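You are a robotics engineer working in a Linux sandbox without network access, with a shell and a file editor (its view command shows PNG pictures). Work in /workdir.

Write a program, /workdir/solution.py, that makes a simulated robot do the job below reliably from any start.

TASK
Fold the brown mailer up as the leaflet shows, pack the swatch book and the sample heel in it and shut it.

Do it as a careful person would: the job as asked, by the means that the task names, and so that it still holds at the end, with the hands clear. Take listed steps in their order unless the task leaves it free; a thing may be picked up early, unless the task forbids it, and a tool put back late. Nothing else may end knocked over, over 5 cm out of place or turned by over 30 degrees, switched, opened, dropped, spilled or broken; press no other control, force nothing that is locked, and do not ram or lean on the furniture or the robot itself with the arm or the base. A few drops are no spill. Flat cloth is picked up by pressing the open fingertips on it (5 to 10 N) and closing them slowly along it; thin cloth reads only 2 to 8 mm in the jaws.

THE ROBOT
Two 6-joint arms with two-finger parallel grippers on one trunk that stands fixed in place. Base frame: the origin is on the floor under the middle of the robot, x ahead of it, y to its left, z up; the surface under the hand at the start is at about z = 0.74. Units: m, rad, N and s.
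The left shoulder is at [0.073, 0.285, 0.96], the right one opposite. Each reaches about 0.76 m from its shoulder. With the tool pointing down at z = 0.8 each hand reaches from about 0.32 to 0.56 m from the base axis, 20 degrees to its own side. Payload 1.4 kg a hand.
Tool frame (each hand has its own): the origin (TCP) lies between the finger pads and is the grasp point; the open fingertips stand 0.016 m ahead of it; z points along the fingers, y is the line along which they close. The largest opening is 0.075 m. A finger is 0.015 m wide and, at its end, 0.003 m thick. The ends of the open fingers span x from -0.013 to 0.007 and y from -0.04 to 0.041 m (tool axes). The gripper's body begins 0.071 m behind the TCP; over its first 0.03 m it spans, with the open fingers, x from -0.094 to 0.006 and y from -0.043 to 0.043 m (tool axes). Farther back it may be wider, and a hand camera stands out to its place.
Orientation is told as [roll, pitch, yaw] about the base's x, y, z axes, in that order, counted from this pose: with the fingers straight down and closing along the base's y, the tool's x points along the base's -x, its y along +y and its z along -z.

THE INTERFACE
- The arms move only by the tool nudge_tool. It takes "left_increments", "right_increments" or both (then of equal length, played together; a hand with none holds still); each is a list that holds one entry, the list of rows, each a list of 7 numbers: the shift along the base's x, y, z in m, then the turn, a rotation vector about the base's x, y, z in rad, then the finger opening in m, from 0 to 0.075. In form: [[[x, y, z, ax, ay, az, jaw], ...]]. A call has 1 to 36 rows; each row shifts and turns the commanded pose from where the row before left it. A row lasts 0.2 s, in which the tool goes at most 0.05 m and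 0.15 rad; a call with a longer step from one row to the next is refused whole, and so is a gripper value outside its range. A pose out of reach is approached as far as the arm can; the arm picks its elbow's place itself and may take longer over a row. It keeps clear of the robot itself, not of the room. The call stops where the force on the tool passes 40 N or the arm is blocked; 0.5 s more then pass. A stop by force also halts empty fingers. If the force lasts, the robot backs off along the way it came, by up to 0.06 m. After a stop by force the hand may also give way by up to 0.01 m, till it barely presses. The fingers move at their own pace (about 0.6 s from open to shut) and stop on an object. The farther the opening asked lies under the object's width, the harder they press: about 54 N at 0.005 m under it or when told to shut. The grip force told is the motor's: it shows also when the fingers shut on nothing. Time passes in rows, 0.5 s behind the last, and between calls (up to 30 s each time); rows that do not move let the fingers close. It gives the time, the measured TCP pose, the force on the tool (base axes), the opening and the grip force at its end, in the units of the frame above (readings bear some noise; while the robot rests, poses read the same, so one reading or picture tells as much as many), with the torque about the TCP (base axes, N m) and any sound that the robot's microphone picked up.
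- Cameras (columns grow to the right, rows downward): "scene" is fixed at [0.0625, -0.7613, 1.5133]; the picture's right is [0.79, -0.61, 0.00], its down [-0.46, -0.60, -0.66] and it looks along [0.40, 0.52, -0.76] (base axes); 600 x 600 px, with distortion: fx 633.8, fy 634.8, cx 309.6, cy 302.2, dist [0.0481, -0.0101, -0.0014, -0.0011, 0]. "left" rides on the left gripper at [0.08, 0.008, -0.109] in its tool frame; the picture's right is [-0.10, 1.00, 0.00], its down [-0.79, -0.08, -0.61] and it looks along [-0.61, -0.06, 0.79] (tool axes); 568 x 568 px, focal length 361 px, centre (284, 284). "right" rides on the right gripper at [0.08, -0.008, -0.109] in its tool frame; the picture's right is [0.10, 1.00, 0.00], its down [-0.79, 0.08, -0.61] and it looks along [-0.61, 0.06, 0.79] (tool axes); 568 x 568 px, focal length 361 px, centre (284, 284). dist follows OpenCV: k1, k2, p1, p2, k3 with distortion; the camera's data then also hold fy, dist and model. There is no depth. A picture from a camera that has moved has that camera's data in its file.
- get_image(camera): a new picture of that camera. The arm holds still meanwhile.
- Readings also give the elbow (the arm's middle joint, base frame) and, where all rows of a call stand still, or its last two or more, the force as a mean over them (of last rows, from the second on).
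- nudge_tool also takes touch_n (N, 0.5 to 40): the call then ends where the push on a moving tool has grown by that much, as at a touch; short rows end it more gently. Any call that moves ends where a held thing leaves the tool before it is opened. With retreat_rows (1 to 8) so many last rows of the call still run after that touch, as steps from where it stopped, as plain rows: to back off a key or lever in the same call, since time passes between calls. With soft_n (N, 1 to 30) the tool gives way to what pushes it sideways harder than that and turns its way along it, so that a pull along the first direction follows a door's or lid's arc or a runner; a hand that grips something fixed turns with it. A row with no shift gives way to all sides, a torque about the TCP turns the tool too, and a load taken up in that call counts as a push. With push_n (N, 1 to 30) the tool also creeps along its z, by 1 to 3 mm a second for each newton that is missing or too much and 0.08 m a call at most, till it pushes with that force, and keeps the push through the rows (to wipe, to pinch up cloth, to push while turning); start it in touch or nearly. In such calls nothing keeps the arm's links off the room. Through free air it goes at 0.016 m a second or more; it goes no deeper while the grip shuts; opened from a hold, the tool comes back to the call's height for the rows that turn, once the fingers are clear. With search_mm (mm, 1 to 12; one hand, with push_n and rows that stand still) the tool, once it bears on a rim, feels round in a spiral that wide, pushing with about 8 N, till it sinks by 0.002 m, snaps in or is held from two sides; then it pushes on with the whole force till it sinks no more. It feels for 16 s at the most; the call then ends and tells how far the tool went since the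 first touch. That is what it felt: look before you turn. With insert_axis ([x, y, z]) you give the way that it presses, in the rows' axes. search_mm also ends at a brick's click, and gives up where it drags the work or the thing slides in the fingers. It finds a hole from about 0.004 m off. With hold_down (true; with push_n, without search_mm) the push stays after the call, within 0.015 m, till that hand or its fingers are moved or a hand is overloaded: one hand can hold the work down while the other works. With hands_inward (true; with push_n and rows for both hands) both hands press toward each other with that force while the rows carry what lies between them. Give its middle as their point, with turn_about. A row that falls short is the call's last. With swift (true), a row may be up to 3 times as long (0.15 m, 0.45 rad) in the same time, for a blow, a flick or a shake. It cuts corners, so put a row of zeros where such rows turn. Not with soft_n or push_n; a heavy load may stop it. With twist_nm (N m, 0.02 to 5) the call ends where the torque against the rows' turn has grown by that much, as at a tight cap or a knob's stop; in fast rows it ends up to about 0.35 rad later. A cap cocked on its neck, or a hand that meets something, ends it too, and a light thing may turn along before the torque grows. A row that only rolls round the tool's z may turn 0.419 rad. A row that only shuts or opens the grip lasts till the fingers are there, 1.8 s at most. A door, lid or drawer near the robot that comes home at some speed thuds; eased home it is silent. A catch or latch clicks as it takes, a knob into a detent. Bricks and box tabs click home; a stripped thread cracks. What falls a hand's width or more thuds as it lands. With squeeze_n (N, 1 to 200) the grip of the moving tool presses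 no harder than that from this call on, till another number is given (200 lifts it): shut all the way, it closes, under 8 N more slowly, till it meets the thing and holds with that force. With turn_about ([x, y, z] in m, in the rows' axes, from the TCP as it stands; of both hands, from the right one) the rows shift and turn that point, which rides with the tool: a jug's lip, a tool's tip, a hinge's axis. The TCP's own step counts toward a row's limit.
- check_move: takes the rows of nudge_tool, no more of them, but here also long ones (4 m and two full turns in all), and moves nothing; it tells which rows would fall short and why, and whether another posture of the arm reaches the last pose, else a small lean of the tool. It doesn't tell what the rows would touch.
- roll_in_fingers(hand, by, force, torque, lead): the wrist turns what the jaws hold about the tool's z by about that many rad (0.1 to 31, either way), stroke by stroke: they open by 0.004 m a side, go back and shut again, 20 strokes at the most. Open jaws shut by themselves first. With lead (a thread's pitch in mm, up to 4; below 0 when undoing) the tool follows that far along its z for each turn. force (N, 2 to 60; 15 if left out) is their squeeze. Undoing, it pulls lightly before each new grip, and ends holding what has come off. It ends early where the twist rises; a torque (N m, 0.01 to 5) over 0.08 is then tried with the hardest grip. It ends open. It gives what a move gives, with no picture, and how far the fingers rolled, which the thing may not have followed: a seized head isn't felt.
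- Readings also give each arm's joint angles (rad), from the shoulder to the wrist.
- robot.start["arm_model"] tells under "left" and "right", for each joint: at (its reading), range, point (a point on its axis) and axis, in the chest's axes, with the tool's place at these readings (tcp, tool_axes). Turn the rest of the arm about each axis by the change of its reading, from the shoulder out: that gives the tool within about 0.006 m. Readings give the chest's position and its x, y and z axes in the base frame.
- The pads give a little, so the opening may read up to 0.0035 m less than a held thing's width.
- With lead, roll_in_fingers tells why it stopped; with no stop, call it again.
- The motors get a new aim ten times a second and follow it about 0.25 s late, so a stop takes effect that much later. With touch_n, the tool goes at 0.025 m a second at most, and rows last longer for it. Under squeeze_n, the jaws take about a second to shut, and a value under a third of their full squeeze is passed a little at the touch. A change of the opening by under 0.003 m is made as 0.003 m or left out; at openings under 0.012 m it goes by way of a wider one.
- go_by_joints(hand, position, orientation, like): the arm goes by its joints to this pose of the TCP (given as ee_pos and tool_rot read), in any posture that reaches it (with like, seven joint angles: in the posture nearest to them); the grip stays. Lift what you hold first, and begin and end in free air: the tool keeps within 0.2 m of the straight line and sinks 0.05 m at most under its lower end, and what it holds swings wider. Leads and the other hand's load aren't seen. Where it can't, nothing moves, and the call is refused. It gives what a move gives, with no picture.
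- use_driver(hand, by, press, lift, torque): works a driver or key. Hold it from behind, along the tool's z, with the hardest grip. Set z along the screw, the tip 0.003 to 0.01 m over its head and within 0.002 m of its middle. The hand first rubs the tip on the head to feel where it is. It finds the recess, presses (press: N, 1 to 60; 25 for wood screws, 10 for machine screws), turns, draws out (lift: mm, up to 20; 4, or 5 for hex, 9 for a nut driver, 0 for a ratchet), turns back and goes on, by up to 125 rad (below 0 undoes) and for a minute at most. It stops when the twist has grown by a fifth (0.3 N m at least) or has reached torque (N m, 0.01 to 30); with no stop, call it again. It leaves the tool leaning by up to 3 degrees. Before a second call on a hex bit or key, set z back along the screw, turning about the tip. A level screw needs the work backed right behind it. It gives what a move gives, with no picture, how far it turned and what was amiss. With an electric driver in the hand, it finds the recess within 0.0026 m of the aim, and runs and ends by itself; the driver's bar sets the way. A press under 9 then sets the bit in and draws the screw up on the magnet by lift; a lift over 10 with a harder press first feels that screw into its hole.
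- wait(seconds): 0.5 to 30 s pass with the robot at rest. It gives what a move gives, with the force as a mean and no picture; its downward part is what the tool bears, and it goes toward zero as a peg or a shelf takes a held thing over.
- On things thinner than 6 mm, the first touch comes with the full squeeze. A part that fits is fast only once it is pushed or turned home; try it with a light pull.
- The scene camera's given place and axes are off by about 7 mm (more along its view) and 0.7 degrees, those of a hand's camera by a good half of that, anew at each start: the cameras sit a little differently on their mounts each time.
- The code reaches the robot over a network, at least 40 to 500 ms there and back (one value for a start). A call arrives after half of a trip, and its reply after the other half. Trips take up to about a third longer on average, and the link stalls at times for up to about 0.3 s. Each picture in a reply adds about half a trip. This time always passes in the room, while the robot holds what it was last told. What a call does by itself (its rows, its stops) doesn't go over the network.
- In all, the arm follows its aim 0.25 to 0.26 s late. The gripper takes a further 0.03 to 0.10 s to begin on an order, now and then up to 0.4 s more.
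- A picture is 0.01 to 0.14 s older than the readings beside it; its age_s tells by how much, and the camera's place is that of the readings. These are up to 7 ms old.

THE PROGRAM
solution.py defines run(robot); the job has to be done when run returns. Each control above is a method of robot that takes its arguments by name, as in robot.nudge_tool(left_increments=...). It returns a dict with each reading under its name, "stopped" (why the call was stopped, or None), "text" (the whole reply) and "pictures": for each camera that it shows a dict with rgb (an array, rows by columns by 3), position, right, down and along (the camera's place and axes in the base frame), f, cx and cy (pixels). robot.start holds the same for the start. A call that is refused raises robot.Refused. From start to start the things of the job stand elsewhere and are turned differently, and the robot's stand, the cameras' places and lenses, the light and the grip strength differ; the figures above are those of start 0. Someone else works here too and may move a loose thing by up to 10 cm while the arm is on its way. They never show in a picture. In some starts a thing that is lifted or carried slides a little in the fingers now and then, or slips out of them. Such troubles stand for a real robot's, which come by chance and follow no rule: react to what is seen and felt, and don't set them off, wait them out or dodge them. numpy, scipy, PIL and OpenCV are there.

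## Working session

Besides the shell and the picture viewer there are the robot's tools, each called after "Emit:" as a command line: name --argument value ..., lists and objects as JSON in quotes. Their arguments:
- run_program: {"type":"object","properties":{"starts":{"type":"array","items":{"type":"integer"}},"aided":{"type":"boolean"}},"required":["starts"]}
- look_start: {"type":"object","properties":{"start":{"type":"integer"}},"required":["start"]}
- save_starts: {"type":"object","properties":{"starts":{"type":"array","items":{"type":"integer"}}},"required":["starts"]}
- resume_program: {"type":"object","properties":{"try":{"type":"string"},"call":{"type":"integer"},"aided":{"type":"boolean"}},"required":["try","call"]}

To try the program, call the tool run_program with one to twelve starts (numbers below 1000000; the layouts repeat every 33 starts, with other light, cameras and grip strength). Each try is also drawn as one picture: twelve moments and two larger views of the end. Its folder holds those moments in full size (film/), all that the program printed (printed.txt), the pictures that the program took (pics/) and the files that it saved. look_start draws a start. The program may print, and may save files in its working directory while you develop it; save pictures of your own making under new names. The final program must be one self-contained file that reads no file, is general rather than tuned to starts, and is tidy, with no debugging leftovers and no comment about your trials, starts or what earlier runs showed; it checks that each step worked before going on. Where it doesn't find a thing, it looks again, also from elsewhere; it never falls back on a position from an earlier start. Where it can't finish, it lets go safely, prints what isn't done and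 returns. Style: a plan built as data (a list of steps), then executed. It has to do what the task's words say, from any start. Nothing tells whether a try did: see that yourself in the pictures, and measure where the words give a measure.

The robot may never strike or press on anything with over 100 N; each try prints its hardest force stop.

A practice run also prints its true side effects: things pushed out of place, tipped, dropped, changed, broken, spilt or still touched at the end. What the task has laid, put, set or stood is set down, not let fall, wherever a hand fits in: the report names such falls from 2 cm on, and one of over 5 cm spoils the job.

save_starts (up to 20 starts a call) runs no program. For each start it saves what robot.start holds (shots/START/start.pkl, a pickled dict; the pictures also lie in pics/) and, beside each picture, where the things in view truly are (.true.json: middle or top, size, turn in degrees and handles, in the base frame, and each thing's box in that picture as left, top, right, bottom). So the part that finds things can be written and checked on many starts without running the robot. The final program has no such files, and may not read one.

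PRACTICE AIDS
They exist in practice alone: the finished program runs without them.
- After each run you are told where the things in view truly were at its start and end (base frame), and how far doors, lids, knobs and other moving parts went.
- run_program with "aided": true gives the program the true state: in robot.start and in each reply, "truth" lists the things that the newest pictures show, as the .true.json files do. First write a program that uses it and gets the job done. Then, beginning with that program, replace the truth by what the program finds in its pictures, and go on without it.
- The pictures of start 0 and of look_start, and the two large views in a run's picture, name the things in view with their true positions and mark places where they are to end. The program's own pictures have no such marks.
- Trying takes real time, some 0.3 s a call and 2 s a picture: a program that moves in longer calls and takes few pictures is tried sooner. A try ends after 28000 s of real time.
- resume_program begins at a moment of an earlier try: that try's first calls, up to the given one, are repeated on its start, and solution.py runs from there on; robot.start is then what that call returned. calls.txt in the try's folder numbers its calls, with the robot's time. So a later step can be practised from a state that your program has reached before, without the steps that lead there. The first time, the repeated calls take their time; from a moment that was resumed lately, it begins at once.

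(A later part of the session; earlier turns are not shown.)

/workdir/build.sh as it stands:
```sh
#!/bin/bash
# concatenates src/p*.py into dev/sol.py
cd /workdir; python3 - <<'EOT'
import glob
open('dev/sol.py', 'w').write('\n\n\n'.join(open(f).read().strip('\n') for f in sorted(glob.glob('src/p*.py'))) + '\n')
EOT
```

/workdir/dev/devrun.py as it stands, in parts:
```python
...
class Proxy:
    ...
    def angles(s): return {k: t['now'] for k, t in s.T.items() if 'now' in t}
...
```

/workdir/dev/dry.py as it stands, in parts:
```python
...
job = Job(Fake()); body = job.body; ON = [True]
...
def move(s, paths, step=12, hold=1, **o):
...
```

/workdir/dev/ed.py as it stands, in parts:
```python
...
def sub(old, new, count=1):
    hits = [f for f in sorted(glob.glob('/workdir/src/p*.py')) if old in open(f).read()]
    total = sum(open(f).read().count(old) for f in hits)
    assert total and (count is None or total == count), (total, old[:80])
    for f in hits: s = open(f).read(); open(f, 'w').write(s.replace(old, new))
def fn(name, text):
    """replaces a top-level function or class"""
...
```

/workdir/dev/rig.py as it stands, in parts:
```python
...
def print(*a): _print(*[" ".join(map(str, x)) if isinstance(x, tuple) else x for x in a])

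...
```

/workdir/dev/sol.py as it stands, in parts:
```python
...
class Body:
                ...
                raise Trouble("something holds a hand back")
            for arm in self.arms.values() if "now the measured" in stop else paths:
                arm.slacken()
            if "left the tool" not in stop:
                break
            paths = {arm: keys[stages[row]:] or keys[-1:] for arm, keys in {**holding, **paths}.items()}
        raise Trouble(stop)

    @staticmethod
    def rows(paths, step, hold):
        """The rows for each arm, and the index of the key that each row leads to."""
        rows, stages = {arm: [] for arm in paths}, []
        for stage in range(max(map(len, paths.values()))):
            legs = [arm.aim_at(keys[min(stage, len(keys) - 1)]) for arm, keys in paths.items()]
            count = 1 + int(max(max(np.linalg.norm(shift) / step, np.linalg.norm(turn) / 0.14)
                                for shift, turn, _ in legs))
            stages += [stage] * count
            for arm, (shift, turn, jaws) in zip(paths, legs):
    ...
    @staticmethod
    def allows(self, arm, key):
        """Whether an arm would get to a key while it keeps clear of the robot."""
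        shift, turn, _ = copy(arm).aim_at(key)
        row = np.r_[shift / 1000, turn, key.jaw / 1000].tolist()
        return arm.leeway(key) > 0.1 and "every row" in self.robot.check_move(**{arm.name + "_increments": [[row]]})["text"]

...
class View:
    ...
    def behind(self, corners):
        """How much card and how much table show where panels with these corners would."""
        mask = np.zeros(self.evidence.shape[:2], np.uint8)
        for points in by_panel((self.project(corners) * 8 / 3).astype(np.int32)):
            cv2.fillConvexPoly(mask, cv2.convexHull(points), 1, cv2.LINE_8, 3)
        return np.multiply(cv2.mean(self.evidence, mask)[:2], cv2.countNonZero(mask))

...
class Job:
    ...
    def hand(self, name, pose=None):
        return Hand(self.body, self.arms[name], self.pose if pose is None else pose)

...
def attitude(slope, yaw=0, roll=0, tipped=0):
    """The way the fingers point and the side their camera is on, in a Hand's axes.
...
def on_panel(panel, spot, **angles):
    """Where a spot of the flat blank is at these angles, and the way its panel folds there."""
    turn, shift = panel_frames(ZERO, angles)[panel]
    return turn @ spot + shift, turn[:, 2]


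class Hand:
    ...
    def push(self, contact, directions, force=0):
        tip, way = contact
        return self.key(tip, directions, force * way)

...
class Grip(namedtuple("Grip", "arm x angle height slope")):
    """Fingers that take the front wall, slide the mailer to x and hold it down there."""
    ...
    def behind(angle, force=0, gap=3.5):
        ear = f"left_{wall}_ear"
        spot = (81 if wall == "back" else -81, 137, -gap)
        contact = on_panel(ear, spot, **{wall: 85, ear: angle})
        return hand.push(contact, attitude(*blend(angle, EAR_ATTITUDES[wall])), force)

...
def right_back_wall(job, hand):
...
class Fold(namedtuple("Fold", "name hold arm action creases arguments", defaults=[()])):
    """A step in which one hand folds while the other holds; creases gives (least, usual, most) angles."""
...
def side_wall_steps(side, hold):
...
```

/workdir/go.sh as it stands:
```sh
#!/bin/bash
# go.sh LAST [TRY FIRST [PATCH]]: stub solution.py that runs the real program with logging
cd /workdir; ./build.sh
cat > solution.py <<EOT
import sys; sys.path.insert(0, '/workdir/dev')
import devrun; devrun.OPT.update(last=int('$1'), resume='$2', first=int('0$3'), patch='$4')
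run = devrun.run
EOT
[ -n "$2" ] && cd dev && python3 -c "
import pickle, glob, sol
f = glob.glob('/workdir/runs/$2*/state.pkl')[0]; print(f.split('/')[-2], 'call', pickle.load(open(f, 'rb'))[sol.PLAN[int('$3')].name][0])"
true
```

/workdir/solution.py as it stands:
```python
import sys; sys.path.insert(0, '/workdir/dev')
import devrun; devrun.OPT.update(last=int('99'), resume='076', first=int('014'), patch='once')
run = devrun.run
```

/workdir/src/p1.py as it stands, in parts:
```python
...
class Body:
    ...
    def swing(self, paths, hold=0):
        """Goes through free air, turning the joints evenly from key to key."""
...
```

```bash
cd /workdir; cat src/p6.py src/p7.py; cat dev/devrun.py dev/dry.py
```

```text
# ------------------------------------------------------------------------------------- folding
# A crease springs back to about 0.57 of the angle it was bent to, so all are bent well past it.

def pry_up(job, hand, u, hinge, length):
    """Lifts a flat side panel off the table by pushing on its edge, till it stays a little raised."""
    def edge(angle, push=0, lift=0, out=0, height=0):
        slope = max(angle / 2, angle - 22)
        tip = (u, hinge + length * cos(angle) + 3 + out, length * sin(angle) + height)
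        return hand.key(tip, attitude(95), (0, -push * cos(slope), lift - push * sin(slope)))

    def braced(*braces):
        return [job.hold.key(job.holder, brace=brace) for brace in braces]

    hand.swing(edge(0, out=20, height=80), edge(0, out=20, height=25))
    hand.move(edge(0, out=20), edge(0, 0, -2.5, out=20), step=8)
    job.body.move({hand.arm: [edge(0, 0, -2.5), edge(0, 12, -2.5)], job.holder.arm: braced(0, 5)}, step=5)
    hand.move(*[edge(angle, 12, 1) for angle in (8, 16, 26, 38, 52)], step=3, hold=6)
    job.body.move({hand.arm: [edge(40, out=2), edge(20, out=24), edge(20, out=24, height=50)],
                   job.holder.arm: braced(0)}, hold=0)


def under_lid(hand, angle, force=0, w=80):
    return hand.push(on_panel("back", (204, w, -5), back=angle), attitude(18, 22, -6), force)


def break_long_creases(job, hand):
    """With a finger under the lid, swings all up about the front wall's crease, then about the back wall's."""
    def about_front(angle):
        tip = (272 * cos(angle) - 64, 88, 272 * sin(angle))
        return hand.key(tip, attitude(12, 15), (-1.5 * sin(angle), 0, 1.5 * cos(angle)))

    low = attitude(35, 25)
    hand.swing(hand.key((195, 185, 90), low), hand.key((195, 175, 25), low))
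    hand.move(hand.key((195, 165, 3), low, -Z), hand.key((203, 132, 3), low, -Z), step=8)
    hand.move(hand.key((205, 128, 30), attitude(25, 20)), hand.key((205, 120, 62), attitude(12, 15)), about_front(11))
    hand.move(*map(about_front, range(18, 67, 8)), step=20, hold=3)
    hand.move(*map(about_front, range(55, 14, -10)), under_lid(hand, 24), step=25)
    change_hold(job, Press(job.hold.arm, (0, 62), (59, 0, 90), 22))
    hand.move(*[under_lid(hand, angle, 3) for angle in (23, 35, 48, 60, 76, 88)], step=20, hold=4)
    hand.move(*[under_lid(hand, angle) for angle in (70, 55, 36)], under_lid(hand, 34, w=190), step=25, hold=0)


def fold_front(job, hand):
    def at(u, z, forward=0, up=0, w=48):
        return hand.key((u, w, z), attitude(48, -8, 70), (forward, 0, up))

    hand.swing(at(-135, 90, w=130), at(-142, 35, w=70))
    hand.move(at(-143, 8))
    hand.move(at(-129, 6, 2, 0.5), at(-119, 22, 4, 1), at(-102, 37, 5, 1), at(-69, 44, 6), at(-46, 40, 5, -3),
              at(-35, 32, 4.7, -5.2), hold=8)
    hand.move(at(-46, 40, 1), at(-65, 44), at(-95, 44), at(-105, 100, w=100), step=20, hold=0)


# The back wall's angle, the finger's spot on it or the lid, the finger's attitude and its force.
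BACK_SWEEP = ((45, 204, 80, (18, 22, -6), 2), (65, 204, 80, (18, 22, -6), 2), (85, 199, 80, (18, 22, -6), 2),
              (100, 192, 80, (20, 22, -8), 2.3), (114, 184, 80, (22, 20, -5), 2.5), (128, 164, 75, (30, 14, 12), 3),
              (136, 136, 62, (42, 0, 45), 5), (140, 111, 52, (52, -12, 80), 8), (146, 110, 52, (52, -12, 80), 12))


def fold_back(job, hand):
    def keys(rows, share):
        return [hand.push(on_panel("back", (u, w, -3.5), back=angle), attitude(*way), share * force)
                for angle, u, w, way, force in rows]

    below = job.angles["back"] - 12
    hand.swing(under_lid(hand, below + 25, w=230), under_lid(hand, below, w=190))
    hand.move(under_lid(hand, below), *keys(BACK_SWEEP, 1), step=14)
    job.body.wait(18)
    hand.move(*keys(BACK_SWEEP[-2:2:-1], 0.3), under_lid(hand, 80), under_lid(hand, 78, w=200), step=15, hold=0)


# The ear's angle and the finger's attitude there.
EAR_ATTITUDES = {"front": ((0, 52, 0, 85), (60, 50, 12, 80), (110, 45, 18, 45), (150, 42, 14, 10)),
                 "back": ((-30, 35, 2, 0), (60, 37, 35, 0), (150, 37, 44, 0))}


def fold_ear(job, hand, wall):
    def behind(angle, force=0, gap=3.5):
        ear = f"left_{wall}_ear"
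        spot = (81 if wall == "back" else -81, 137, -gap)
        contact = on_panel(ear, spot, **{wall: 85, ear: angle})
        return hand.push(contact, attitude(*blend(angle, EAR_ATTITUDES[wall])), force)

    if wall == "front":
        hand.enter(behind(0, gap=43), 90)
        hand.move(hand.arm.backed(behind(0, gap=43), 8), behind(0, gap=20), step=15)
    else:
        way_round = [hand.key(tip, attitude(35, 12)) for tip in ((125, 215, 70), (135, 165, 30), (135, 130, 17))]
        hand.swing(way_round[0])
        hand.move(*way_round[1:], behind(-30, gap=13), behind(-30, 2.5), behind(-15, 2.5), step=15)
    hand.move(*[behind(angle, 2.3) for angle in (0, 15, 30, 45, 60, 81, 102, 123, 146)])
    job.body.wait(6)
    hand.leave(behind(125), behind(100), behind(80, gap=10), distance=90)


def right_back_wall(job, hand):
    def behind(angle, force=0, w=80):
        return hand.push(on_panel("back", (164, w, -3.5), back=angle), attitude(33, 4), force)

    start = job.angles["back"] - 15
    hand.swing(behind(start, w=230))
    hand.move(behind(start), step=30, hold=0)
    hand.move(behind(82, 1), behind(95, 1.5), hold=5)
    hand.move(behind(80), behind(72), behind(74, w=200), step=20, hold=0)


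def bend_wing_back(job, hand):
    """Gets the lid's wing out of the side wall's way."""
    def before(angle, force=0, gap=4, w=126):
        contact = on_panel("left_wing", (184, w, CARD + gap), back=90 - force, lid=-2 * force, left_wing=angle)
        return hand.push(contact, attitude(35, 42), -force)

    start = job.angles[hand.arm.name + "_wing"]
    hand.enter(before(start, gap=20))
    hand.move(before(start, gap=20), before(min(start, 0), 2), before(-25, 3), before(-50, 3), hold=10)
    hand.leave(before(-25), before(0, gap=15))


# The angles of the two creases at the wall's top, the finger's spot on the inner wall, and the
# forces on the outer and inner walls. Pushing close to the creases makes the outer one give first.
ROLL_SWEEP = ((0, 26, 10, 0, 2), (12, 40, 10, 0, 7), (20, 50, 10, 0, 10), (40, 55, 11, 0, 11), (65, 55, 13, 1, 10),
              (75, 55, 20, 2, 6))


def roll_side_wall(job, hand):
    """Raises the outer wall, rolls the inner one over the ears and presses its tabs home."""
    def on_inner(outer, top, inner, along, gap):
        return on_panel("left_inner", (-15, 173 + along, -gap), left_outer=outer, left_top=top, left_inner=inner)

    def raising(angle, force=2.5):
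        jaw, slope, yaw = blend(angle, ((0, 0, 33, 0), (20, 0, 33, 7), (90, 40, 28, 33)))
        tip, way = on_inner(angle, 0, 26, 40, 3.5)
        directions = attitude(slope, yaw)
        return hand.key(tip + np.cross(*directions) * jaw / 2, directions, jaw=jaw, loads=[(tip, force * way)])

    def rolling(top, inner, along, outer_force, inner_force):
        first, first_way = on_panel("left_outer", (-15, 151, -0.5), left_outer=90)
        second, second_way = on_inner(90, top, inner, along, 0.5)
        first[1] = max(first[1], second[1] + 0.5 * (second[2] - first[2]))
        pointing = cos(35) * unit(np.cross(X, second - first)) + sin(35) * X
        key = hand.span([(first, outer_force * first_way), (second, inner_force * second_way)], pointing, -X)
        return {hand.arm: [key], job.holder.arm: [job.hold.key(job.holder, brace=-0.5 * inner_force * second_way[1])]}

    def astride(u, z, jaw, force=0, lean=46):
        tip, directions = np.array([u, min(106 - jaw / 2, 100), z]), attitude(90 - lean, 90, 90)
        return hand.key(tip, directions, jaw=jaw, loads=[(tip - 80 * directions[0], -force * Z)])

    hand.swing(hand.key((-15, 275, 90), attitude(40)), hand.key((-15, 262, 25), attitude(35)))
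    hand.move(hand.key((-15, 247, 5), attitude(33)), hand.key((-15, 217, 4), attitude(33)), raising(0, 1))
    hand.move(*map(raising, range(15, 91, 15)))
    for row in ROLL_SWEEP:
        job.body.move(rolling(*row), step=10, hold=2)
    job.body.heard = ""
    hand.move(astride(-5, 42, 36, 2, 35), astride(32, 30, 44, 1), astride(36, 12, 44, 10), step=6)
    for jaw in (36, 28, 22, 16, 10.5):
        hand.move(astride(36, 12, jaw, 10))
    for force in (14, 18, 21, 24):
        hand.move(astride(36, 12, 10.5, force), step=8, hold=6)
        hand.move(astride(36, 12, 14, force), hold=6)
        if "click" in job.body.heard:
            break
    hand.move(astride(28, 14, 14), astride(28, 24, 30), astride(-30, 95, 30), step=15, hold=0)
    hand.swing(hand.key((-60, 230, 150), attitude(70, 30), jaw=30))
    if "click" not in job.body.heard:
        raise Trouble("the side wall's tabs haven't clicked home")


# ------------------------------------------------------------------------- packing and shutting

def pack(job, thing, v):
    if not best_grasp(job, thing, [30]):
        set_aside(job, thing)
    hand, _ = pick_up(job, thing, [30])
    name, side = hand.arm.name, hand.arm.side

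    def over(v):
        return job.hand(name, (*placed((0, v, 0), job.pose)[:2], job.pose[2]))

    hand.move(grasp(over(side * 240), 15, u=-45), step=25)
    job.look()
    hand.move(grasp(over(side * 190), 85, u=-45), grasp(over(v), 85, u=-20), grasp(over(v), 75), step=25)
    check_held(hand, thing)
    hand.move(grasp(over(v), 28), step=15, hold=0)
    hand.move(grasp(over(v), 2), step=8, hold=2)
    jaw = open_a_little(hand, grasp(over(v), 2)).jaw
    hand.move(grasp(over(v), 33, jaw, u=-8), grasp(over(v), 105, jaw, u=-30), step=20)
    find(job, thing, [job.view_from(hand.arm, 90, (job.pose[0] - 70, 160, 350), placed(ZERO, job.pose))])
    watch(job, name)


def packed(job, thing, v):
    u, v, _ = placed(thing.outline(-5), job.places[thing] - job.pose * (1, 1, 0)).dot(heading(job.pose[2])).T
    return np.all(np.abs(u) < 62) and np.all(np.abs(v) < 96)


def fold_flap(job, hand):
    """Pinches the tuck flap at the top of the upright lid and twists it over."""
    def pinch(angle, jaw=0, lid=0):
        tip, _ = on_panel("flap", (273, 64, CARD / 2), back=90, lid=lid, flap=angle)
        return hand.key(tip, attitude(22, 0, 90, lid + angle), jaw=jaw)

    lean = job.angles["back"] + job.angles["lid"] - 90
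    hand.enter(pinch(0, 55, lean))
    hand.move(pinch(0, 55, lean), step=20)
    hand.move(pinch(0, 15), pinch(0), hold=3)
    hand.move(*map(pinch, range(15, 91, 15)), pinch(102, lid=-10), step=30, hold=20)
    hand.move(pinch(80), pinch(58), step=30)
    hand.move(pinch(58, 30), hold=2)
    hand.leave(pinch(58, 30), distance=90)


def fold_wing(job, hand):
    def behind(angle, force=0, gap=3.5):
        contact = on_panel("left_wing", (187, 134, -gap), back=90, left_wing=angle)
        return hand.push(contact, attitude(30, 16 + angle / 40), force)

    start = min(job.angles[hand.arm.name + "_wing"], 60)
    hand.enter(behind(start, gap=20))
    hand.move(behind(start, gap=20), step=20, hold=0)
    hand.move(*[behind(angle, 3) for angle in np.linspace(start, 150, 9)])
    job.body.wait(6)
    hand.leave(behind(125), behind(100), behind(80, gap=10), distance=90)


def draw_near(job, grip):
    change_hold(job, grip)
    change_hold(job, None)
    job.look()


def is_near(job, grip):
    return apart(job.pose, (grip.x, 0, 0)) < 25


class Backstop(namedtuple("Backstop", "arm")):
    """A finger on the table behind the back wall."""

    WAY = ((70, 190, 90), (88, 130, 45), (88, 25, 25), (77, 25, 8), (77, 25, 2))

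    def take(self, job):
        hand = approach(job, self.arm, lambda hand: hand.key(self.WAY[0], attitude(33)), 60)
        keys = [hand.key(tip, attitude(33)) for tip in self.WAY]
        hand.move(*keys[:3], step=25, hold=0)
        hand.move(*keys[3:], hand.key(self.WAY[-1], attitude(33), -8 * Z), step=10)
        return hand

    def release(self, hand):
        hand.leave(*[hand.key(tip, attitude(33)) for tip in reversed(self.WAY)])


# The lid's and the flap's angles, the fingers' forces on them, the finger's spot on the flap and
# how far the lid bends away from the other finger.
TUCK_SWEEP = ((0, 57, 0, 1.5, 46, 10), (8, 63, 0, 2, 46, 10), (14, 75, 0, 2.8, 45, 8), (18, 90, 0, 3.5, 44, 6),
              (24, 103, 1, 4.2, 42, 3), (32, 112, 2, 4.6, 41, 2.5), (42, 115, 2.2, 4.6, 40, 2.5),
              (52, 115, 2.2, 4.6, 39, 2.5), (61, 114, 2.2, 4.8, 36, 2.5), (69, 112, 2.2, 5, 32, 2.5))


def tuck_lid(job, hand):
    """With one finger on the lid and one on the flap, swings the lid down and steers the flap inside."""
    def astride(lid, flap, lid_force, flap_force, along, lid_gap, flap_gap=2):
        angles, pointing = dict(back=90, lid=lid, flap=flap), attitude(28, min(0.15 * lid, 9))[0]
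        first, first_way = on_panel("lid", (np.interp(flap, (60, 110), (233, 224)), 45, -lid_gap), **angles)
        second, second_way = on_panel("flap", (251.5 + along, 45, -flap_gap), **angles)
        skew = Y * ((second - first) @ pointing) / pointing[1] / 2
        loads = [(first + skew, lid_force * first_way), (second - skew, flap_force * second_way)]
        return hand.span(loads, pointing, first_way + second_way)

    arm, start = hand.arm, astride(0, 55, 0, 0, 44, 10, 9)
    hand.enter(start, 90)
    hand.move(start, step=15)
    limit, lag = 5000 * np.array([0.45, 0.45, 0.35, 0.25, 0.2, 0.06]) / arm.STIFFNESS, 0
    for row in TUCK_SWEEP:
        key = astride(*row)
        hand.move(key._replace(push=key.push + lag))
        lag = np.clip(lag + 0.8 * (key.joints - arm.inverse(*arm.reading)), -limit, limit)
    hand.move(astride(73, 103, 3, 0, 24, 2.5, 9), astride(76, 100, 3, 0, 20, 2.5, 20), step=8, hold=2)
    hand.leave(astride(70, 90, 0, 0, 5, 20, 25), astride(55, 90, 0, 0, 5, 20, 25), distance=90)


def press_lid(job, hand):
    def on_lid(angle, force=0, gap=0.5):
        return hand.push(on_panel("lid", (227, 0, -gap), back=90, lid=angle), attitude(73), force)

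    start = min(job.angles["lid"], 75)
    hand.swing(on_lid(start, gap=70), on_lid(start, gap=30))
    hand.move(on_lid(start, gap=5), on_lid(77, 3), on_lid(84, 4), on_lid(90, 5), on_lid(90, 9), step=8)
    job.body.wait(5)
    hand.move(on_lid(90), on_lid(85, gap=80), hold=0)
# ---------------------------------------------------------------------------------------- plan

TRIES = 3


class Chore(namedtuple("Chore", "name action check arguments", defaults=[()])):
    """A step that has both hands to itself."""

    def done(self, job):
        return self.check(job, *self.arguments)

    def do(self, job):
        change_hold(job, None)
        self.action(job, *self.arguments)


class Fold(namedtuple("Fold", "name hold arm action creases arguments", defaults=[()])):
    """A step in which one hand folds while the other holds; creases gives (least, usual, most) angles."""

    def done(self, job):
        return all(least <= job.angles[name] <= most for name, (least, _, most) in self.creases.items())

    def do(self, job):
        change_hold(job, self.hold)
        job.look()
        self.action(job, job.hand(self.arm), *self.arguments)
        watch(job, self.arm)
        job.look({name: usual for name, (_, usual, _) in self.creases.items()})


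def surveyed(job):
    return len(job.places) == 2


def ear_steps(side, hold):
    return [Fold(f"turn the {side} {wall} ear in", hold, side, fold_ear, {f"{side}_{wall}_ear": (65, 88, 130)}, [wall])
            for wall in ("front", "back")]


def side_wall_steps(side, hold):
    return [
        Fold(f"bend the {side} lid wing back", hold, side, bend_wing_back, {f"{side}_wing": (-60, -20, -8)}),
        Fold(f"pry the {side} inner wall up", hold, side, pry_up, {f"{side}_inner": (12, 24, 180)}, (-12, 173, 61)),
        Fold(f"roll the {side} side wall over", hold, side, roll_side_wall,
             {f"{side}_outer": (75, 90, 105), f"{side}_top": (50, 88, 130), f"{side}_inner": (50, 92, 130)}),
    ]


PLAN = [
    Chore("find the mailer, the swatch book and the sample heel", survey, surveyed),
    Chore("set the swatch book aside", set_aside, out_of_the_way, [BOOK]),
    Chore("set the sample heel aside", set_aside, out_of_the_way, [HEEL]),
    Chore("slide the blank within reach of both hands", slide, lies_at, [(385, -10, -30)]),
    Fold("pry the right lid wing up", Press("left", (175, 30), (48, 60, 60), 24), "right", pry_up,
         {"right_wing": (12, 24, 90)}, (198, 92.6, 53.3)),
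    Fold("break the creases of the front and back walls", Press("left", (-85, 30), (61, 0, 77), 24), "right",
         break_long_creases, {"back": (25, 41, 90), "front": (9, 18, 90)}),
    Chore("turn the mailer square to the robot", slide, lies_at, [(400, 0, 0)]),
    Fold("fold the front wall up", Press("left", (15, 15), (55,), 24), "right", fold_front, {"front": (55, 72, 110)}),
    Fold("fold the back wall up", Press("left", (20, 200), (63, 0, 28), 26), "right", fold_back,
         {"back": (76, 86, 110), "left_back_ear": (-70, -25, 20), "right_back_ear": (-70, -25, 20)}),
    *ear_steps("right", Grip("left", 412, 85, 20, 61)),
    *ear_steps("left", Grip("right", 412, 85, 20, 61)),
    Fold("set the back wall upright", Grip("right", 412, 85, 20, 61), "left", right_back_wall, {"back": (87, 92, 110)}),
    *side_wall_steps("left", Grip("right", 465, 87, 20, 61)),
    *side_wall_steps("right", Grip("left", 465, 90, 20, 61)),
    Chore("pack the sample heel", pack, packed, [HEEL, -30]),
    Chore("pack the swatch book", pack, packed, [BOOK, 37]),
    Fold("fold the tuck flap", Grip("left", 465, 90, 42, 48), "right", fold_flap, {"flap": (42, 53, 110)}),
    Fold("fold the right lid wing", Grip("left", 465, 90, 42, 48), "right", fold_wing, {"right_wing": (78, 86, 120)}),
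    Fold("fold the left lid wing", Grip("right", 465, 90, 42, 48), "left", fold_wing, {"left_wing": (78, 86, 120)}),
    Chore("draw the mailer nearer", draw_near, is_near, [Grip("right", 415, 90, 42, 48)]),
    Fold("tuck the wings and the flap in", Backstop("left"), "right", tuck_lid,
         {"lid": (62, 72, 100), "flap": (80, 102, 130)}),
    Fold("press the lid shut", None, "right", press_lid, {"lid": (86, 90, 100), "flap": (75, 90, 130)}),
]


def carry_out(step, job):
    """Repeats a step till it is seen to be done; gives what stood in the way if it never is."""
    problem = None
    for _ in range(TRIES):
        if step.done(job) and not problem:
            break
        try:
            step.do(job)
            problem = None
        except Trouble as trouble:
            problem = str(trouble)
            let_go(job)
    return problem or (None if step.done(job) else "it didn't come out right")


def run(robot):
    job = Job(robot)
    for index, step in enumerate(PLAN):
        problem = carry_out(step, job)
        if problem:
            let_go(job)
            print(f"Could not {step.name}: {problem}.")
            print("Not done:", "; ".join(later.name for later in PLAN[index:]))
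            return
    print("The mailer is folded, packed and shut.")
"""runs dev/sol.py with truth logging, state pickling and resume"""
import sys, pickle, inspect, time, traceback, glob
import numpy as np, cv2, sol
from sol import *
np.set_printoptions(precision=1, suppress=True, linewidth=200)
OPT = dict(force=False, resume=None, first=0, last=99, patch=None)
def short(n): return ''.join(w[0] for w in n.split('_')) if '_' in n else n
class Proxy:
    def __init__(s, robot):
        s.r, s.Refused, s.n, s.T, s.fresh = robot, robot.Refused, 0, {}, set(); s.start = s.take(dict(robot.start)); s.pics = []; s.clock = 0
    def take(s, r):
        L = r.pop('truth', None) or []; s.clock = r.get('clock', getattr(s, 'clock', 0))
        N = {t['name'].replace('brown mailer ', '').replace('lid wing', 'wing').replace('tuck ', '').replace('wall top', 'top').replace(' wall', '').replace(' ', '_'): t for t in L}
        s.T.update(N); s.fresh = set(N); return r
    def __getattr__(s, name):
        def call(**k):
            s.n += 1; r = s.take(dict(getattr(s.r, name)(**k)))
            if name == 'get_image': s.pics.append(k['camera'])
            if 'left_force' in r: s.last = r
            if r.get('stopped') or 'short by' in r['text']: log('  STOP', r.get('stopped'), *[str(v)[-160:] for kk, v in r.items() if kk != 'text' and 'short by' in str(v)], show=True)
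            if r.get('heard'): log('  HEARD', r['heard'])
            return r
        return call
    def angles(s): return {k: t['now'] for k, t in s.T.items() if 'now' in t}
    def pose(s):
        m = s.T.get('brown_mailer'); return np.array([m['centre'][0] * 1000, m['centre'][1] * 1000, (m['yaw'] + 270) % 360 - 180]) if m else np.zeros(3)
LOG = None
def log(*a, show=False):
    t = ' '.join(map(str, a)); LOG.write(t + '\n'); LOG.flush()
    if show: print(t[:170])
I = lambda v: ','.join('%d' % round(x) for x in v)
def run(robot):
    global LOG
    LOG = open('log.txt', 'w'); P = Proxy(robot); states = {}; seen = {}; looks = []
    if OPT['patch']: __import__(OPT['patch'])
    if OPT['resume']:
        states = pickle.load(open(glob.glob('/workdir/runs/%s*/state.pkl' % OPT['resume'])[0], 'rb')); name = OPT.get('state') or sol.PLAN[OPT['first']].name
        P.n, P.T, data = states[name]; job = pickle.loads(data); job.body.robot = P; states = {k: v for k, v in states.items() if v[0] <= P.n}
    else: job = Job(P)
    def changes():
        out = []
        for k, v in P.angles().items():
            if abs(v - seen.get(k, 0)) > 1.5: out.append('%s=%.0f' % (short(k), v)); seen[k] = v
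        if apart(P.pose(), seen.get('pose', ZERO)) > 2.5: seen['pose'] = P.pose(); out.append('@' + I(P.pose()))
        for k in ('swatch_book', 'sample_heel'):
            c = np.r_[np.multiply(P.T[k]['centre'], 1000), P.T[k]['yaw'], P.T[k].get('tilt', 0)] if k in P.T else np.zeros(5)
            if np.abs(c - seen.get(k, 0)).max() > 2.5: seen[k] = c; out.append(k[-4:] + '=' + I(c))
        t = P.T.get('brown_mailer', {}).get('tilt', 0)
        return ' '.join(out) + (' TILT%d' % t if t > 1 else '')
    def where(): f = [f for f in inspect.stack(0)[2:] if f.function not in ('move', 'swing', 'enter', 'leave')][0]; return '%s:%d' % (f.function, f.lineno - f.frame.f_code.co_firstlineno)
    _move, _wait, _look, _carry, _views, _let = Body.move, Body.wait, Job.look, sol.carry_out, Job.views, sol.let_go
    def move(s, paths, **o):
        try: _move(s, paths, **o)
        finally:
            t = ''
            for a, keys in paths.items():
                if job.pose is not None and o.get('step', 0) < 40:
                    h = job.hand(a.name); want = (a.true_pose(a.chain(keys[-1].joints)[:2])[0] - h.origin) @ h.axes
                    rot = np.degrees(rotation_vector(a.reading[1] @ a.chain(keys[-1].joints)[1].T)) @ h.axes * a.side
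                    t += ' %s[%s e%s g%.1f%s%s]' % (a.name[0], I(h.tip()), I(h.tip() - want), a.gap, (' r' + I(rot)) * bool(np.abs(rot).max() > 3), (' F' + I(np.array(P.last[a.name + '_force']) @ h.axes) + ' S%d' % P.last[a.name + '_finger_force']) * bool(OPT.get('force')))
            c = changes()
            if c or t: log(' #%d %s%s %s' % (P.n, where(), t, c))
    def wait(s, t): _wait(s, t); log(' #%d wait %s %s' % (P.n, t, changes()))
    def views(s): V = _views(s); looks.append(dict(n=P.n, pose=s.pose, angles=dict(s.angles), cams=[(c, v.eye, v.axes) for c, v in zip(P.pics[-len(V):], V)], pic=len(P.pics), truth=(P.pose(), P.angles()))); return V
    def look(s, expected=()):
        try: return _look(s, expected)
        finally:
            A = P.angles(); looks[-1].update(expected=dict(expected), fit=(s.pose, dict(s.angles)))
            log(' #%d LOOK%d %s' % (P.n, len(looks) - 1, 'd' + I(s.pose - P.pose())), ' '.join('%s=%.0f(%.0f)' % (short(k), v, A.get(k, 0)) for k, v in s.angles.items() if k in expected or abs(v - A.get(k, 0)) > 5), changes())
    def let_go(job): log('  TROUBLE', sys.exc_info()[1], show=True); _let(job)
    def carry(step, job):
        i = sol.PLAN.index(step); job.body.robot = None; states[step.name] = (P.n, dict(P.T), pickle.dumps(job)); job.body.robot = P
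        pickle.dump(states, open('state.pkl', 'wb')); pickle.dump(looks, open('looks.pkl', 'wb'))
        if i > OPT['last']: raise SystemExit
        log('== %d %s (#%d, %.0f s)' % (i, step.name, P.n, P.clock)); return _carry(step, job)
    Body.move, Body.wait, Job.look, Job.views, sol.let_go = move, wait, look, views, let_go
    try:
        for i, step in list(enumerate(sol.PLAN))[OPT['first']:]:
            problem = carry(step, job)
            if problem: log('FAILED', i, step.name, problem, show=True); _let(job); break
        else: log('DONE', show=True)
    except SystemExit: pass
    except Exception: log(traceback.format_exc()); print(traceback.format_exc()[-500:])
    pickle.dump(looks, open('looks.pkl', 'wb')); log('END #%d' % P.n, ' '.join('%s=%.0f' % (short(k), v) for k, v in sorted(P.angles().items()) if abs(v) > 2), show=True)
"""dry run of the real program: python3 dry.py START [first last]"""
import sys, pickle, json, inspect
import numpy as np, sol, col, blank, kin
from sol import *
np.set_printoptions(precision=2, suppress=True, linewidth=180)
n = int(sys.argv[1]); lo, hi = (int(x) for x in (sys.argv[2:4] or (0, 99)))
st = pickle.load(open(f'/workdir/shots/{n}/start.pkl', 'rb')); T = {}
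for c in ('scene', 'left', 'right'):
    for t in json.load(open(f'/workdir/shots/{n}/pics/000_{c}.true.json'))['things']: T[t['name']] = t
CH = {k: kin.Chain(st['arm_model'][k], np.array([0, 0, .96])) for k in ('left', 'right')}
class Fake:
    start = st
    class Refused(Exception): pass
job = Job(Fake()); body = job.body; ON = [True]
def send(s, rows, options):
    for a in rows: a.reading = a.command; a.gap = a.aim.jaw or (2.2 if 'take' in [f.function for f in inspect.stack(0)] else 50)
    return None, None
Body.allows = lambda s, a, k: a.leeway(k) > .1; Body.send = send; Body.wait = lambda s, t: None
def look(s, expected=()): s.angles.update(expected); s.pose = s.holder.pose if isinstance(s.hold, Grip) else s.pose; return 0
Job.look = look; Job.view = lambda s, c: None
def fsurvey(job):
    m = T['brown mailer']; job.pose = np.array([*np.multiply(m['centre'][:2], 1000), m['yaw'] + 90]); job.free[:] = True
    stand_aside(job, *job.arms); watch(job, *job.arms); stand_aside(job, 'right')
    for name, arm in job.arms.items():
        [job.view_from(arm, *view, placed((60, 0, 0), job.pose)) for view in BLANK_VIEWS]; table_views(job, arm); stand_aside(job, name)
    watch(job, *job.arms)
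    for th in (BOOK, HEEL): job.places[th] = np.array([*np.multiply(T[th.name]['centre'][:2], 1000), (T[th.name]['yaw'] + 90) % 180 - 90])
def ffind(job, thing, views):
    if inspect.stack()[1].function != 'pick_up': job.places[thing] = np.array(LAST[0])
LAST = [None]; _open = open_a_little
def fopen(hand, key):
    tip, tool, _ = hand.arm.chain(key.joints); LAST[0] = (*tip[:2], np.degrees(np.arctan2(-tool[1, 0], -tool[0, 0]))); return _open(hand, key)
sol.open_a_little = fopen; sol.find = ffind
SHORT = {v.replace(' wall', '').replace('lid wing', 'wing').replace('tuck ', '').replace(' ', '_'): k for k, v in blank.NAMES.items()}
def tcp(arm, q): tip, tool, _ = arm.chain(q); return (tip - 16 * tool[:, 2]) / 1000 + (0, 0, .74), tool
_move = Body.move
def move(s, paths, step=12, hold=1, **o):
    out = {}; worst = 1; tr = 1; N = max(map(len, paths.values())); s.heard = 'click'
    cur = {a: (a.inverse(*a.command), getattr(a, 'nom', a.inverse(*a.command))) for a in s.arms.values()}
    for i in range(N if ON[0] else 0):
        for part in ((1,) if step > 40 else (.5, 1)):
            C = []
            for a in s.arms.values():
                q, qn, jaw = *cur[a], a.aim.jaw
                if a in paths:
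                    k = paths[a][min(i, len(paths[a]) - 1)]; q, qn, jaw = q + part * (k.joints + k.push - q), qn + part * (k.joints - qn), k.jaw
                    if part == 1: cur[a] = q, qn
                    m = np.minimum(q - a.RANGE[0], a.RANGE[1] - q); m[4] -= .2; m[2] = min(m[2], qn[2] - .4)
                    if m.min() < 0: key = f'{a.name[0]} J{m.argmin() + 1}'; out[key] = min(out.get(key, 0), round(float(m.min()), 2))
                    if job.pose is not None:
                        class S: O = np.array([*job.pose[:2] / 1000, .74]); M = heading(job.pose[2]) * (1, a.side, 1); h = type('H', (), dict(side=a.side, chain=CH[a.name]))
                        for nm, d in blank.gaps(S, (*tcp(a, qn), jaw / 1000), {SHORT[k]: v for k, v in job.angles.items() if k in SHORT}, 10, fingers=step > 40).items(): key = a.name[0] + ' ' + nm; out[key] = min(d, out.get(key, 99))
                C.append(col.caps(CH[a.name], CH[a.name].ik(*tcp(a, q))[0], jaw / 1000)); tr = min(tr, col.trunk(C[-1]))
            worst = min(worst, col.clearance(*C))
    for a in paths: a.nom = paths[a][-1].joints
    if worst < .02: out['ARMS'] = round(worst * 1000)
    if tr < .01: out['TRUNK'] = round(tr * 1000)
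    if out:
        f = [f for f in inspect.stack()[1:] if f.function not in ('move', 'swing', 'enter', 'leave')][0]
        print('   ', f.function, f.lineno, 'swing' * (step > 40), ' '.join(f'{k}={v}' for k, v in out.items()))
    _move(s, paths, step, hold, **o)
Body.move = move
PLAN[0] = PLAN[0]._replace(action=fsurvey)
for i, step in enumerate(PLAN[:hi + 1]):
    ON[0] = i >= lo
    if ON[0]: print(i, step.name)
    if not step.done(job) or isinstance(step, Fold): step.do(job)
    if 'nearer' in step.name: job.pose = job.holder.pose
```

```bash
cd /workdir; cat dev/ed.py; cd dev; python3 - <<'EOT'
from ed import *
sub('''    @staticmethod
    def allows(''', '''    def allows(''')
fn('side_wall_steps', '''def side_wall_steps(side, hold, aim, action, creases):
    return [
        Fold(f"pry the {side} inner wall up", hold, side, pry_up, {f"{side}_inner": (12, 24, 180)}, (-12, 173, 61)),
        Fold(aim, hold, side, action, creases),
        Fold(f"roll the {side} side wall over", hold, side, roll_side_wall,
             {f"{side}_outer": (75, 90, 105), f"{side}_top": (50, 88, 130), f"{side}_inner": (50, 92, 130)}),
    ]
''')
sub('''    Fold("set the back wall upright", Grip("right", 412, 85, 20, 61), "left", right_back_wall, {"back": (87, 92, 110)}),
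    *side_wall_steps("left", Grip("right", 465, 87, 20, 61)),
    *side_wall_steps("right", Grip("left", 465, 90, 20, 61)),
''', '''    *side_wall_steps("left", Grip("right", 465, 87, 20, 61),
                     "set the back wall upright", right_back_wall, {"back": (86, 89, 93)}),
    *side_wall_steps("right", Grip("left", 465, 90, 20, 61),
                     "bend the right lid wing back", bend_wing_back, {"right_wing": (-60, -20, -5)}),
''')
sub("behind(95, 1.5), hold=5", "behind(92, 1.5), hold=5")
EOT
sed -i 's/a.reading = a.command; a.gap/a.reading = a.chain(a.aim.joints)[:2]; a.gap/' dry.py; cd ..; ./build.sh; cd dev; python3 dry.py 5 13 30; python3 -c "
import sol
for i,s in enumerate(sol.PLAN): print(i,s.name, end='; ')"
```

```text
import glob
def sub(old, new, count=1):
    hits = [f for f in sorted(glob.glob('/workdir/src/p*.py')) if old in open(f).read()]
    total = sum(open(f).read().count(old) for f in hits)
    assert total and (count is None or total == count), (total, old[:80])
    for f in hits: s = open(f).read(); open(f, 'w').write(s.replace(old, new))
def fn(name, text):
    """replaces a top-level function or class"""
    import ast
    for f in sorted(glob.glob('/workdir/src/p*.py')):
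        s = open(f).read(); L = s.split('\n'); body = ast.parse(s).body
        for part in name.split('.'):
            node = next((n for n in body if getattr(n, 'name', None) == part or isinstance(n, ast.Assign) and getattr(n.targets[0], 'id', None) == part), None)
            body = getattr(node, 'body', [])
        if node: L[node.lineno - 1:node.end_lineno + (0 if text else 2 - ('.' in name))] = text.strip('\n').split('\n') if text else []; open(f, 'w').write('\n'.join(L)); return
    raise KeyError(name)
13 pry the left inner wall up
    take 768  r j5:lid=8 r j5:flap=7
    take 769  r j5:lid=8 r j5:flap=7
14 set the back wall upright
    right_back_wall 1079 swing l J3=-0.06
    right_back_wall 1081  l body:wingL=-1
    right_back_wall 1082  l body:wingL=-1 l J3=-0.06
15 roll the left side wall over
    roll_side_wall 1130  TRUNK=9
    roll_side_wall 1130  TRUNK=9
    roll_side_wall 1132  l body:fearL=2 l arm:front=7 ARMS=19
    roll_side_wall 1134  l body:fearL=2 l arm:front=7 l arm:fearL=9
    roll_side_wall 1134  l body:fearL=2 l arm:front=7 l arm:fearL=8
    roll_side_wall 1134  l body:fearL=2 l arm:front=7 l arm:fearL=8
    roll_side_wall 1134  l body:fearL=2 l arm:front=7 l arm:fearL=8
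    roll_side_wall 1134  l body:fearL=2 l arm:front=7 l arm:fearL=8
    roll_side_wall 1136  l body:fearL=2 l arm:front=7 l arm:fearL=8
    roll_side_wall 1137  l body:fearL=2 l arm:front=7 l arm:fearL=8
    roll_side_wall 1140  l body:fearL=2
16 pry the right inner wall up
17 bend the right lid wing back
18 roll the right side wall over
    roll_side_wall 1130  TRUNK=9
    roll_side_wall 1130  TRUNK=9
    roll_side_wall 1132  r body:fearR=2 r arm:front=7 ARMS=16
    roll_side_wall 1134  r body:fearR=2 r arm:front=7 r arm:fearR=9
    roll_side_wall 1134  r body:fearR=2 r arm:front=7 r arm:fearR=8
    roll_side_wall 1134  r body:fearR=2 r arm:front=7 r arm:fearR=8
    roll_side_wall 1134  r body:fearR=2 r arm:front=7 r arm:fearR=8
    roll_side_wall 1134  r body:fearR=2 r arm:front=7 r arm:fearR=8
    roll_side_wall 1136  r body:fearR=2 r arm:front=7 r arm:fearR=8
    roll_side_wall 1137  r body:fearR=2 r arm:front=7 r arm:fearR=8
    roll_side_wall 1140  r body:fearR=2
19 pack the sample heel
    pick_up 890 swing TRUNK=3
    pack 1157  TRUNK=7
    pack 1159  TRUNK=10
20 pack the swatch book
    pick_up 890 swing TRUNK=2
    pick_up 891  TRUNK=4
    pick_up 896  TRUNK=4
    pick_up 897  TRUNK=6
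    pick_up 898  TRUNK=4
    pack 1157  TRUNK=7
    pack 1159  TRUNK=10
21 fold the tuck flap
22 fold the right lid wing
23 fold the left lid wing
    fold_wing 1198  l body:wingL=4
24 draw the mailer nearer
25 tuck the wings and the flap in
    take 1222  l body:back=4 l body:lid=5 l body:bearL=5 l body:outerL=5 l body:topL=8 l body:innerL=9 l body:wingL=5
26 press the lid shut
    release 1226  l body:back=4 l body:lid=4 l body:bearL=5 l body:outerL=5 l body:topL=8 l body:innerL=9 l body:wingL=5
0 find the mailer, the swatch book and the sample heel; 1 set the swatch book aside; 2 set the sample heel aside; 3 slide the blank within reach of both hands; 4 pry the right lid wing up; 5 break the creases of the front and back walls; 6 turn the mailer square to the robot; 7 fold the front wall up; 8 fold the back wall up; 9 turn the right front ear in; 10 turn the right back ear in; 11 turn the left front ear in; 12 turn the left back ear in; 13 pry the left inner wall up; 14 set the back wall upright; 15 roll the left side wall over; 16 pry the right inner wall up; 17 bend the right lid wing back; 18 roll the right side wall over; 19 pack the sample heel; 20 pack the swatch book; 21 fold the tuck flap; 22 fold the right lid wing; 23 fold the left lid wing; 24 draw the mailer nearer; 25 tuck the wings and the flap in; 26 press the lid shut; 
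```

```bash
cd /workdir/dev; python3 - <<'EOT'
from ed import *
fn('right_back_wall', '''def right_back_wall(job, hand):
    def behind(angle, force=0, w=80):
        return hand.push(on_panel("back", (164, w, -3.5), back=angle), attitude(30, 4), force)

    start = job.angles["back"] - 10
    hand.swing(behind(start, w=230))
    hand.move(behind(start), step=30, hold=0)
    hand.move(behind(82, 1), behind(92, 1.5), hold=5)
    hand.move(behind(79), behind(79, w=200), step=20, hold=0)
''')
EOT
cd ..; ./build.sh; cd dev; python3 dry.py 5 14 14; cat once.py; cd ..; ./go.sh 99 "" 0 once; cat solution.py
```

```text
14 set the back wall upright
    right_back_wall 1079 swing l J3=-0.06
    right_back_wall 1080  l body:wingL=6
    right_back_wall 1081  l body:wingL=-1
    right_back_wall 1082  l body:wingL=-1 l J3=-0.06
import sol
sol.TRIES = 1
import sys; sys.path.insert(0, '/workdir/dev')
import devrun; devrun.OPT.update(last=int('99'), resume='', first=int('00'), patch='once')
run = devrun.run
```

Emit:
run_program --starts '[5,1]' --aided true

```text
start 5: the program ran to its end; ended at 244 s after 123 calls; force stops 0; side effects: none; picture: runs/088_start5/film.png
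truly, at the start (base frame, m): brown mailer middle [0.395, -0.087, 0.741], turned -88.0 degrees; swatch book middle [0.324, 0.266, 0.748], turned 124.0 degrees; brown mailer inside top [0.399, -0.087, 0.743], turned -88.0 degrees; sample heel middle [0.369, -0.461, 0.748], turned 30.0 degrees; brown mailer left front ear middle [0.297, 0.039, 0.741], turned to -0.0 degrees (shut 90.0, open 0.0); brown mailer left wall top middle [0.39, 0.083, 0.741], turned to 0.0 degrees (shut 90.0, open 0.0); brown mailer left outer wall middle [0.391, 0.048, 0.741], turned to 0.0 degrees (shut 90.0, open 0.0); brown mailer left inner wall middle [0.389, 0.117, 0.741], turned to 0.0 degrees (shut 90.0, open 0.0); brown mailer right front ear middle [0.305, -0.218, 0.741], turned to -0.0 degrees (shut 90.0, open 0.0); brown mailer left back ear middle [0.485, 0.045, 0.741], turned to 0.0 degrees (shut 90.0, open 0.0); brown mailer right outer wall middle [0.4, -0.222, 0.741], turned to 0.0 degrees (shut 90.0, open 0.0); brown mailer right wall top middle [0.401, -0.257, 0.741], turned to 0.0 degrees (shut 90.0, open 0.0); brown mailer right inner wall middle [0.402, -0.291, 0.741], turned to 0.0 degrees (shut 90.0, open 0.0); brown mailer front wall middle [0.3, -0.09, 0.741], turned to 0.0 degrees (shut 90.0, open 0.0); brown mailer right back ear middle [0.494, -0.212, 0.741], turned to 0.0 degrees (shut 90.0, open 0.0); brown mailer back wall middle [0.491, -0.084, 0.741], turned to -0.0 degrees (shut 90.0, open 0.0)
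truly, at the end (base frame, m): brown mailer middle [0.409, 0.021, 0.741], turned -110.0 degrees; swatch book middle [0.424, 0.377, 0.748], turned -161.0 degrees; brown mailer inside top [0.413, 0.02, 0.743], turned -110.0 degrees; sample heel middle [0.369, -0.461, 0.748], turned 30.0 degrees; brown mailer left front ear middle [0.366, 0.174, 0.753], turned to 0.3 degrees (shut 90.0, open 0.0); brown mailer right inner wall middle [0.339, -0.171, 0.742], turned to 0.0 degrees (shut 90.0, open 0.0); brown mailer left inner wall middle [0.478, 0.214, 0.742], turned to -0.0 degrees (shut 90.0, open 0.0); brown mailer left wall top middle [0.466, 0.181, 0.742], turned to 0.0 degrees (shut 90.0, open 0.0); brown mailer right wall top middle [0.351, -0.138, 0.742], turned to 0.0 degrees (shut 90.0, open 0.0); brown mailer left outer wall middle [0.455, 0.148, 0.742], turned to 0.2 degrees (shut 90.0, open 0.0); brown mailer right back ear middle [0.454, -0.131, 0.742], turned to 1.2 degrees (shut 90.0, open 0.0); brown mailer right outer wall middle [0.363, -0.106, 0.742], turned to 0.0 degrees (shut 90.0, open 0.0); brown mailer right lid wing middle [0.55, -0.149, 0.754], turned to 31.9 degrees (shut 90.0, open 0.0); brown mailer front wall middle [0.321, 0.053, 0.753], turned to 21.3 degrees (shut 90.0, open 0.0); brown mailer left back ear middle [0.541, 0.11, 0.742], turned to 0.0 degrees (shut 90.0, open 0.0); brown mailer right front ear middle [0.278, -0.068, 0.752], turned to -0.0 degrees (shut 90.0, open 0.0)
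truly, parts that move: brown mailer left front ear turns from 90 (shut) to 0 (open) degrees: -0 at the start, -0 to 0.3 on the way, 0.3 at the end; brown mailer left wall top turns from 90 (shut) to 0 (open) degrees: 0 at the start, 0 to 0.1 on the way, 0 at the end; brown mailer left outer wall turns from 90 (shut) to 0 (open) degrees: 0 at the start, 0 to 3.2 on the way, 0.2 at the end; brown mailer left inner wall turns from 90 (shut) to 0 (open) degrees: 0 at the start, 0 to 0 on the way, -0 at the end; brown mailer right front ear turns from 90 (shut) to 0 (open) degrees: -0 at the start, -1.1 to -0 on the way, -0 at the end; brown mailer left back ear turns from 90 (shut) to 0 (open) degrees: 0 at the start, 0 to 0 on the way, 0 at the end; brown mailer right outer wall turns from 90 (shut) to 0 (open) degrees: 0 at the start, 0 to 2.9 on the way, 0 at the end; brown mailer right wall top turns from 90 (shut) to 0 (open) degrees: 0 at the start, 0 to 0 on the way, 0 at the end
FAILED 5 break the creases of the front and back walls it didn't come out right
END #123 front=21 rw=32

start 1: the program ran to its end; ended at 190 s after 102 calls; force stops 0; side effects: none; picture: runs/088_start1/film.png
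truly, at the start (base frame, m): brown mailer middle [0.374, -0.162, 0.741], turned -80.0 degrees; swatch book middle [0.37, 0.207, 0.748], turned 177.0 degrees; brown mailer inside top [0.378, -0.162, 0.743], turned -80.0 degrees; sample heel middle [0.433, -0.519, 0.748], turned -16.0 degrees; brown mailer right inner wall middle [0.409, -0.364, 0.741], turned to 0.0 degrees (shut 90.0, open 0.0); brown mailer right wall top middle [0.403, -0.33, 0.741], turned to 0.0 degrees (shut 90.0, open 0.0); brown mailer right front ear middle [0.303, -0.305, 0.741], turned to -0.0 degrees (shut 90.0, open 0.0); brown mailer right outer wall middle [0.397, -0.295, 0.741], turned to 0.0 degrees (shut 90.0, open 0.0); brown mailer right back ear middle [0.489, -0.273, 0.741], turned to 0.0 degrees (shut 90.0, open 0.0); brown mailer front wall middle [0.281, -0.178, 0.741], turned to 0.0 degrees (shut 90.0, open 0.0); brown mailer back wall middle [0.469, -0.146, 0.741], turned to -0.0 degrees (shut 90.0, open 0.0); brown mailer right lid wing middle [0.582, -0.244, 0.741], turned to 0.0 degrees (shut 90.0, open 0.0); brown mailer lid middle [0.561, -0.131, 0.741], turned to 0.0 degrees (shut 90.0, open 0.0); brown mailer left front ear middle [0.26, -0.051, 0.741], turned to -0.0 degrees (shut 90.0, open 0.0); brown mailer left outer wall middle [0.352, -0.029, 0.741], turned to 0.0 degrees (shut 90.0, open 0.0); brown mailer left inner wall middle [0.34, 0.039, 0.741], turned to 0.0 degrees (shut 90.0, open 0.0)
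truly, at the end (base frame, m): brown mailer middle [0.394, -0.014, 0.742], turned -119.0 degrees; swatch book middle [0.406, 0.377, 0.748], turned -160.0 degrees; brown mailer inside top [0.398, -0.015, 0.743], turned -119.0 degrees; sample heel middle [0.433, -0.519, 0.748], turned -16.0 degrees; brown mailer right back ear middle [0.415, -0.172, 0.742], turned to 0.0 degrees (shut 90.0, open 0.0); brown mailer left front ear middle [0.373, 0.144, 0.742], turned to 0.0 degrees (shut 90.0, open 0.0); brown mailer right lid wing middle [0.512, -0.197, 0.761], turned to 57.3 degrees (shut 90.0, open 0.0); brown mailer left inner wall middle [0.492, 0.166, 0.742], turned to 0.0 degrees (shut 90.0, open 0.0); brown mailer right inner wall middle [0.296, -0.193, 0.742], turned to 0.0 degrees (shut 90.0, open 0.0); brown mailer left wall top middle [0.475, 0.136, 0.742], turned to 0.2 degrees (shut 90.0, open 0.0); brown mailer right wall top middle [0.313, -0.163, 0.742], turned to 0.0 degrees (shut 90.0, open 0.0); brown mailer right outer wall middle [0.33, -0.132, 0.742], turned to -0.0 degrees (shut 90.0, open 0.0); brown mailer left outer wall middle [0.459, 0.105, 0.742], turned to -0.0 degrees (shut 90.0, open 0.0); brown mailer back wall middle [0.478, -0.059, 0.742], turned to -0.0 degrees (shut 90.0, open 0.0); brown mailer front wall middle [0.31, 0.032, 0.742], turned to 0.1 degrees (shut 90.0, open 0.0); brown mailer lid middle [0.56, -0.104, 0.741], turned to 0.0 degrees (shut 90.0, open 0.0)
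truly, parts that move: brown mailer right inner wall turns from 90 (shut) to 0 (open) degrees: 0 at the start, 0 to 0 on the way, 0 at the end; brown mailer right wall top turns from 90 (shut) to 0 (open) degrees: 0 at the start, 0 to 0 on the way, 0 at the end; brown mailer right front ear turns from 90 (shut) to 0 (open) degrees: -0 at the start, -0 to 0.1 on the way, 0.1 at the end; brown mailer right outer wall turns from 90 (shut) to 0 (open) degrees: 0 at the start, 0 to 0 on the way, -0 at the end; brown mailer right back ear turns from 90 (shut) to 0 (open) degrees: 0 at the start, 0 to 0 on the way, 0 at the end; brown mailer front wall turns from 90 (shut) to 0 (open) degrees: 0 at the start, 0 to 0.1 on the way, 0.1 at the end; brown mailer back wall turns from 90 (shut) to 0 (open) degrees: -0 at the start, -0 to -0 on the way, -0 at the end; brown mailer right lid wing turns from 90 (shut) to 0 (open) degrees: 0 at the start, 0 to 108.3 on the way, 57.3 at the end
  TROUBLE something holds a hand back
FAILED 4 pry the right lid wing up something holds a hand back
END #102 rw=57
```

```bash
cd /workdir; grep -h "^==\|TROUBLE\|FAILED\|END" runs/088*/log.txt | cut -c1-150
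```

```text
== 0 find the mailer, the swatch book and the sample heel (#0, 0 s)
== 1 set the swatch book aside (#51, 82 s)
== 2 set the sample heel aside (#65, 110 s)
== 3 slide the blank within reach of both hands (#65, 110 s)
== 4 pry the right lid wing up (#81, 140 s)
  TROUBLE something holds a hand back
FAILED 4 pry the right lid wing up something holds a hand back
END #102 rw=57
== 0 find the mailer, the swatch book and the sample heel (#0, 0 s)
== 1 set the swatch book aside (#51, 87 s)
== 2 set the sample heel aside (#65, 114 s)
== 3 slide the blank within reach of both hands (#65, 114 s)
== 4 pry the right lid wing up (#81, 145 s)
== 5 break the creases of the front and back walls (#96, 180 s)
FAILED 5 break the creases of the front and back walls it didn't come out right
END #123 front=21 rw=32
```

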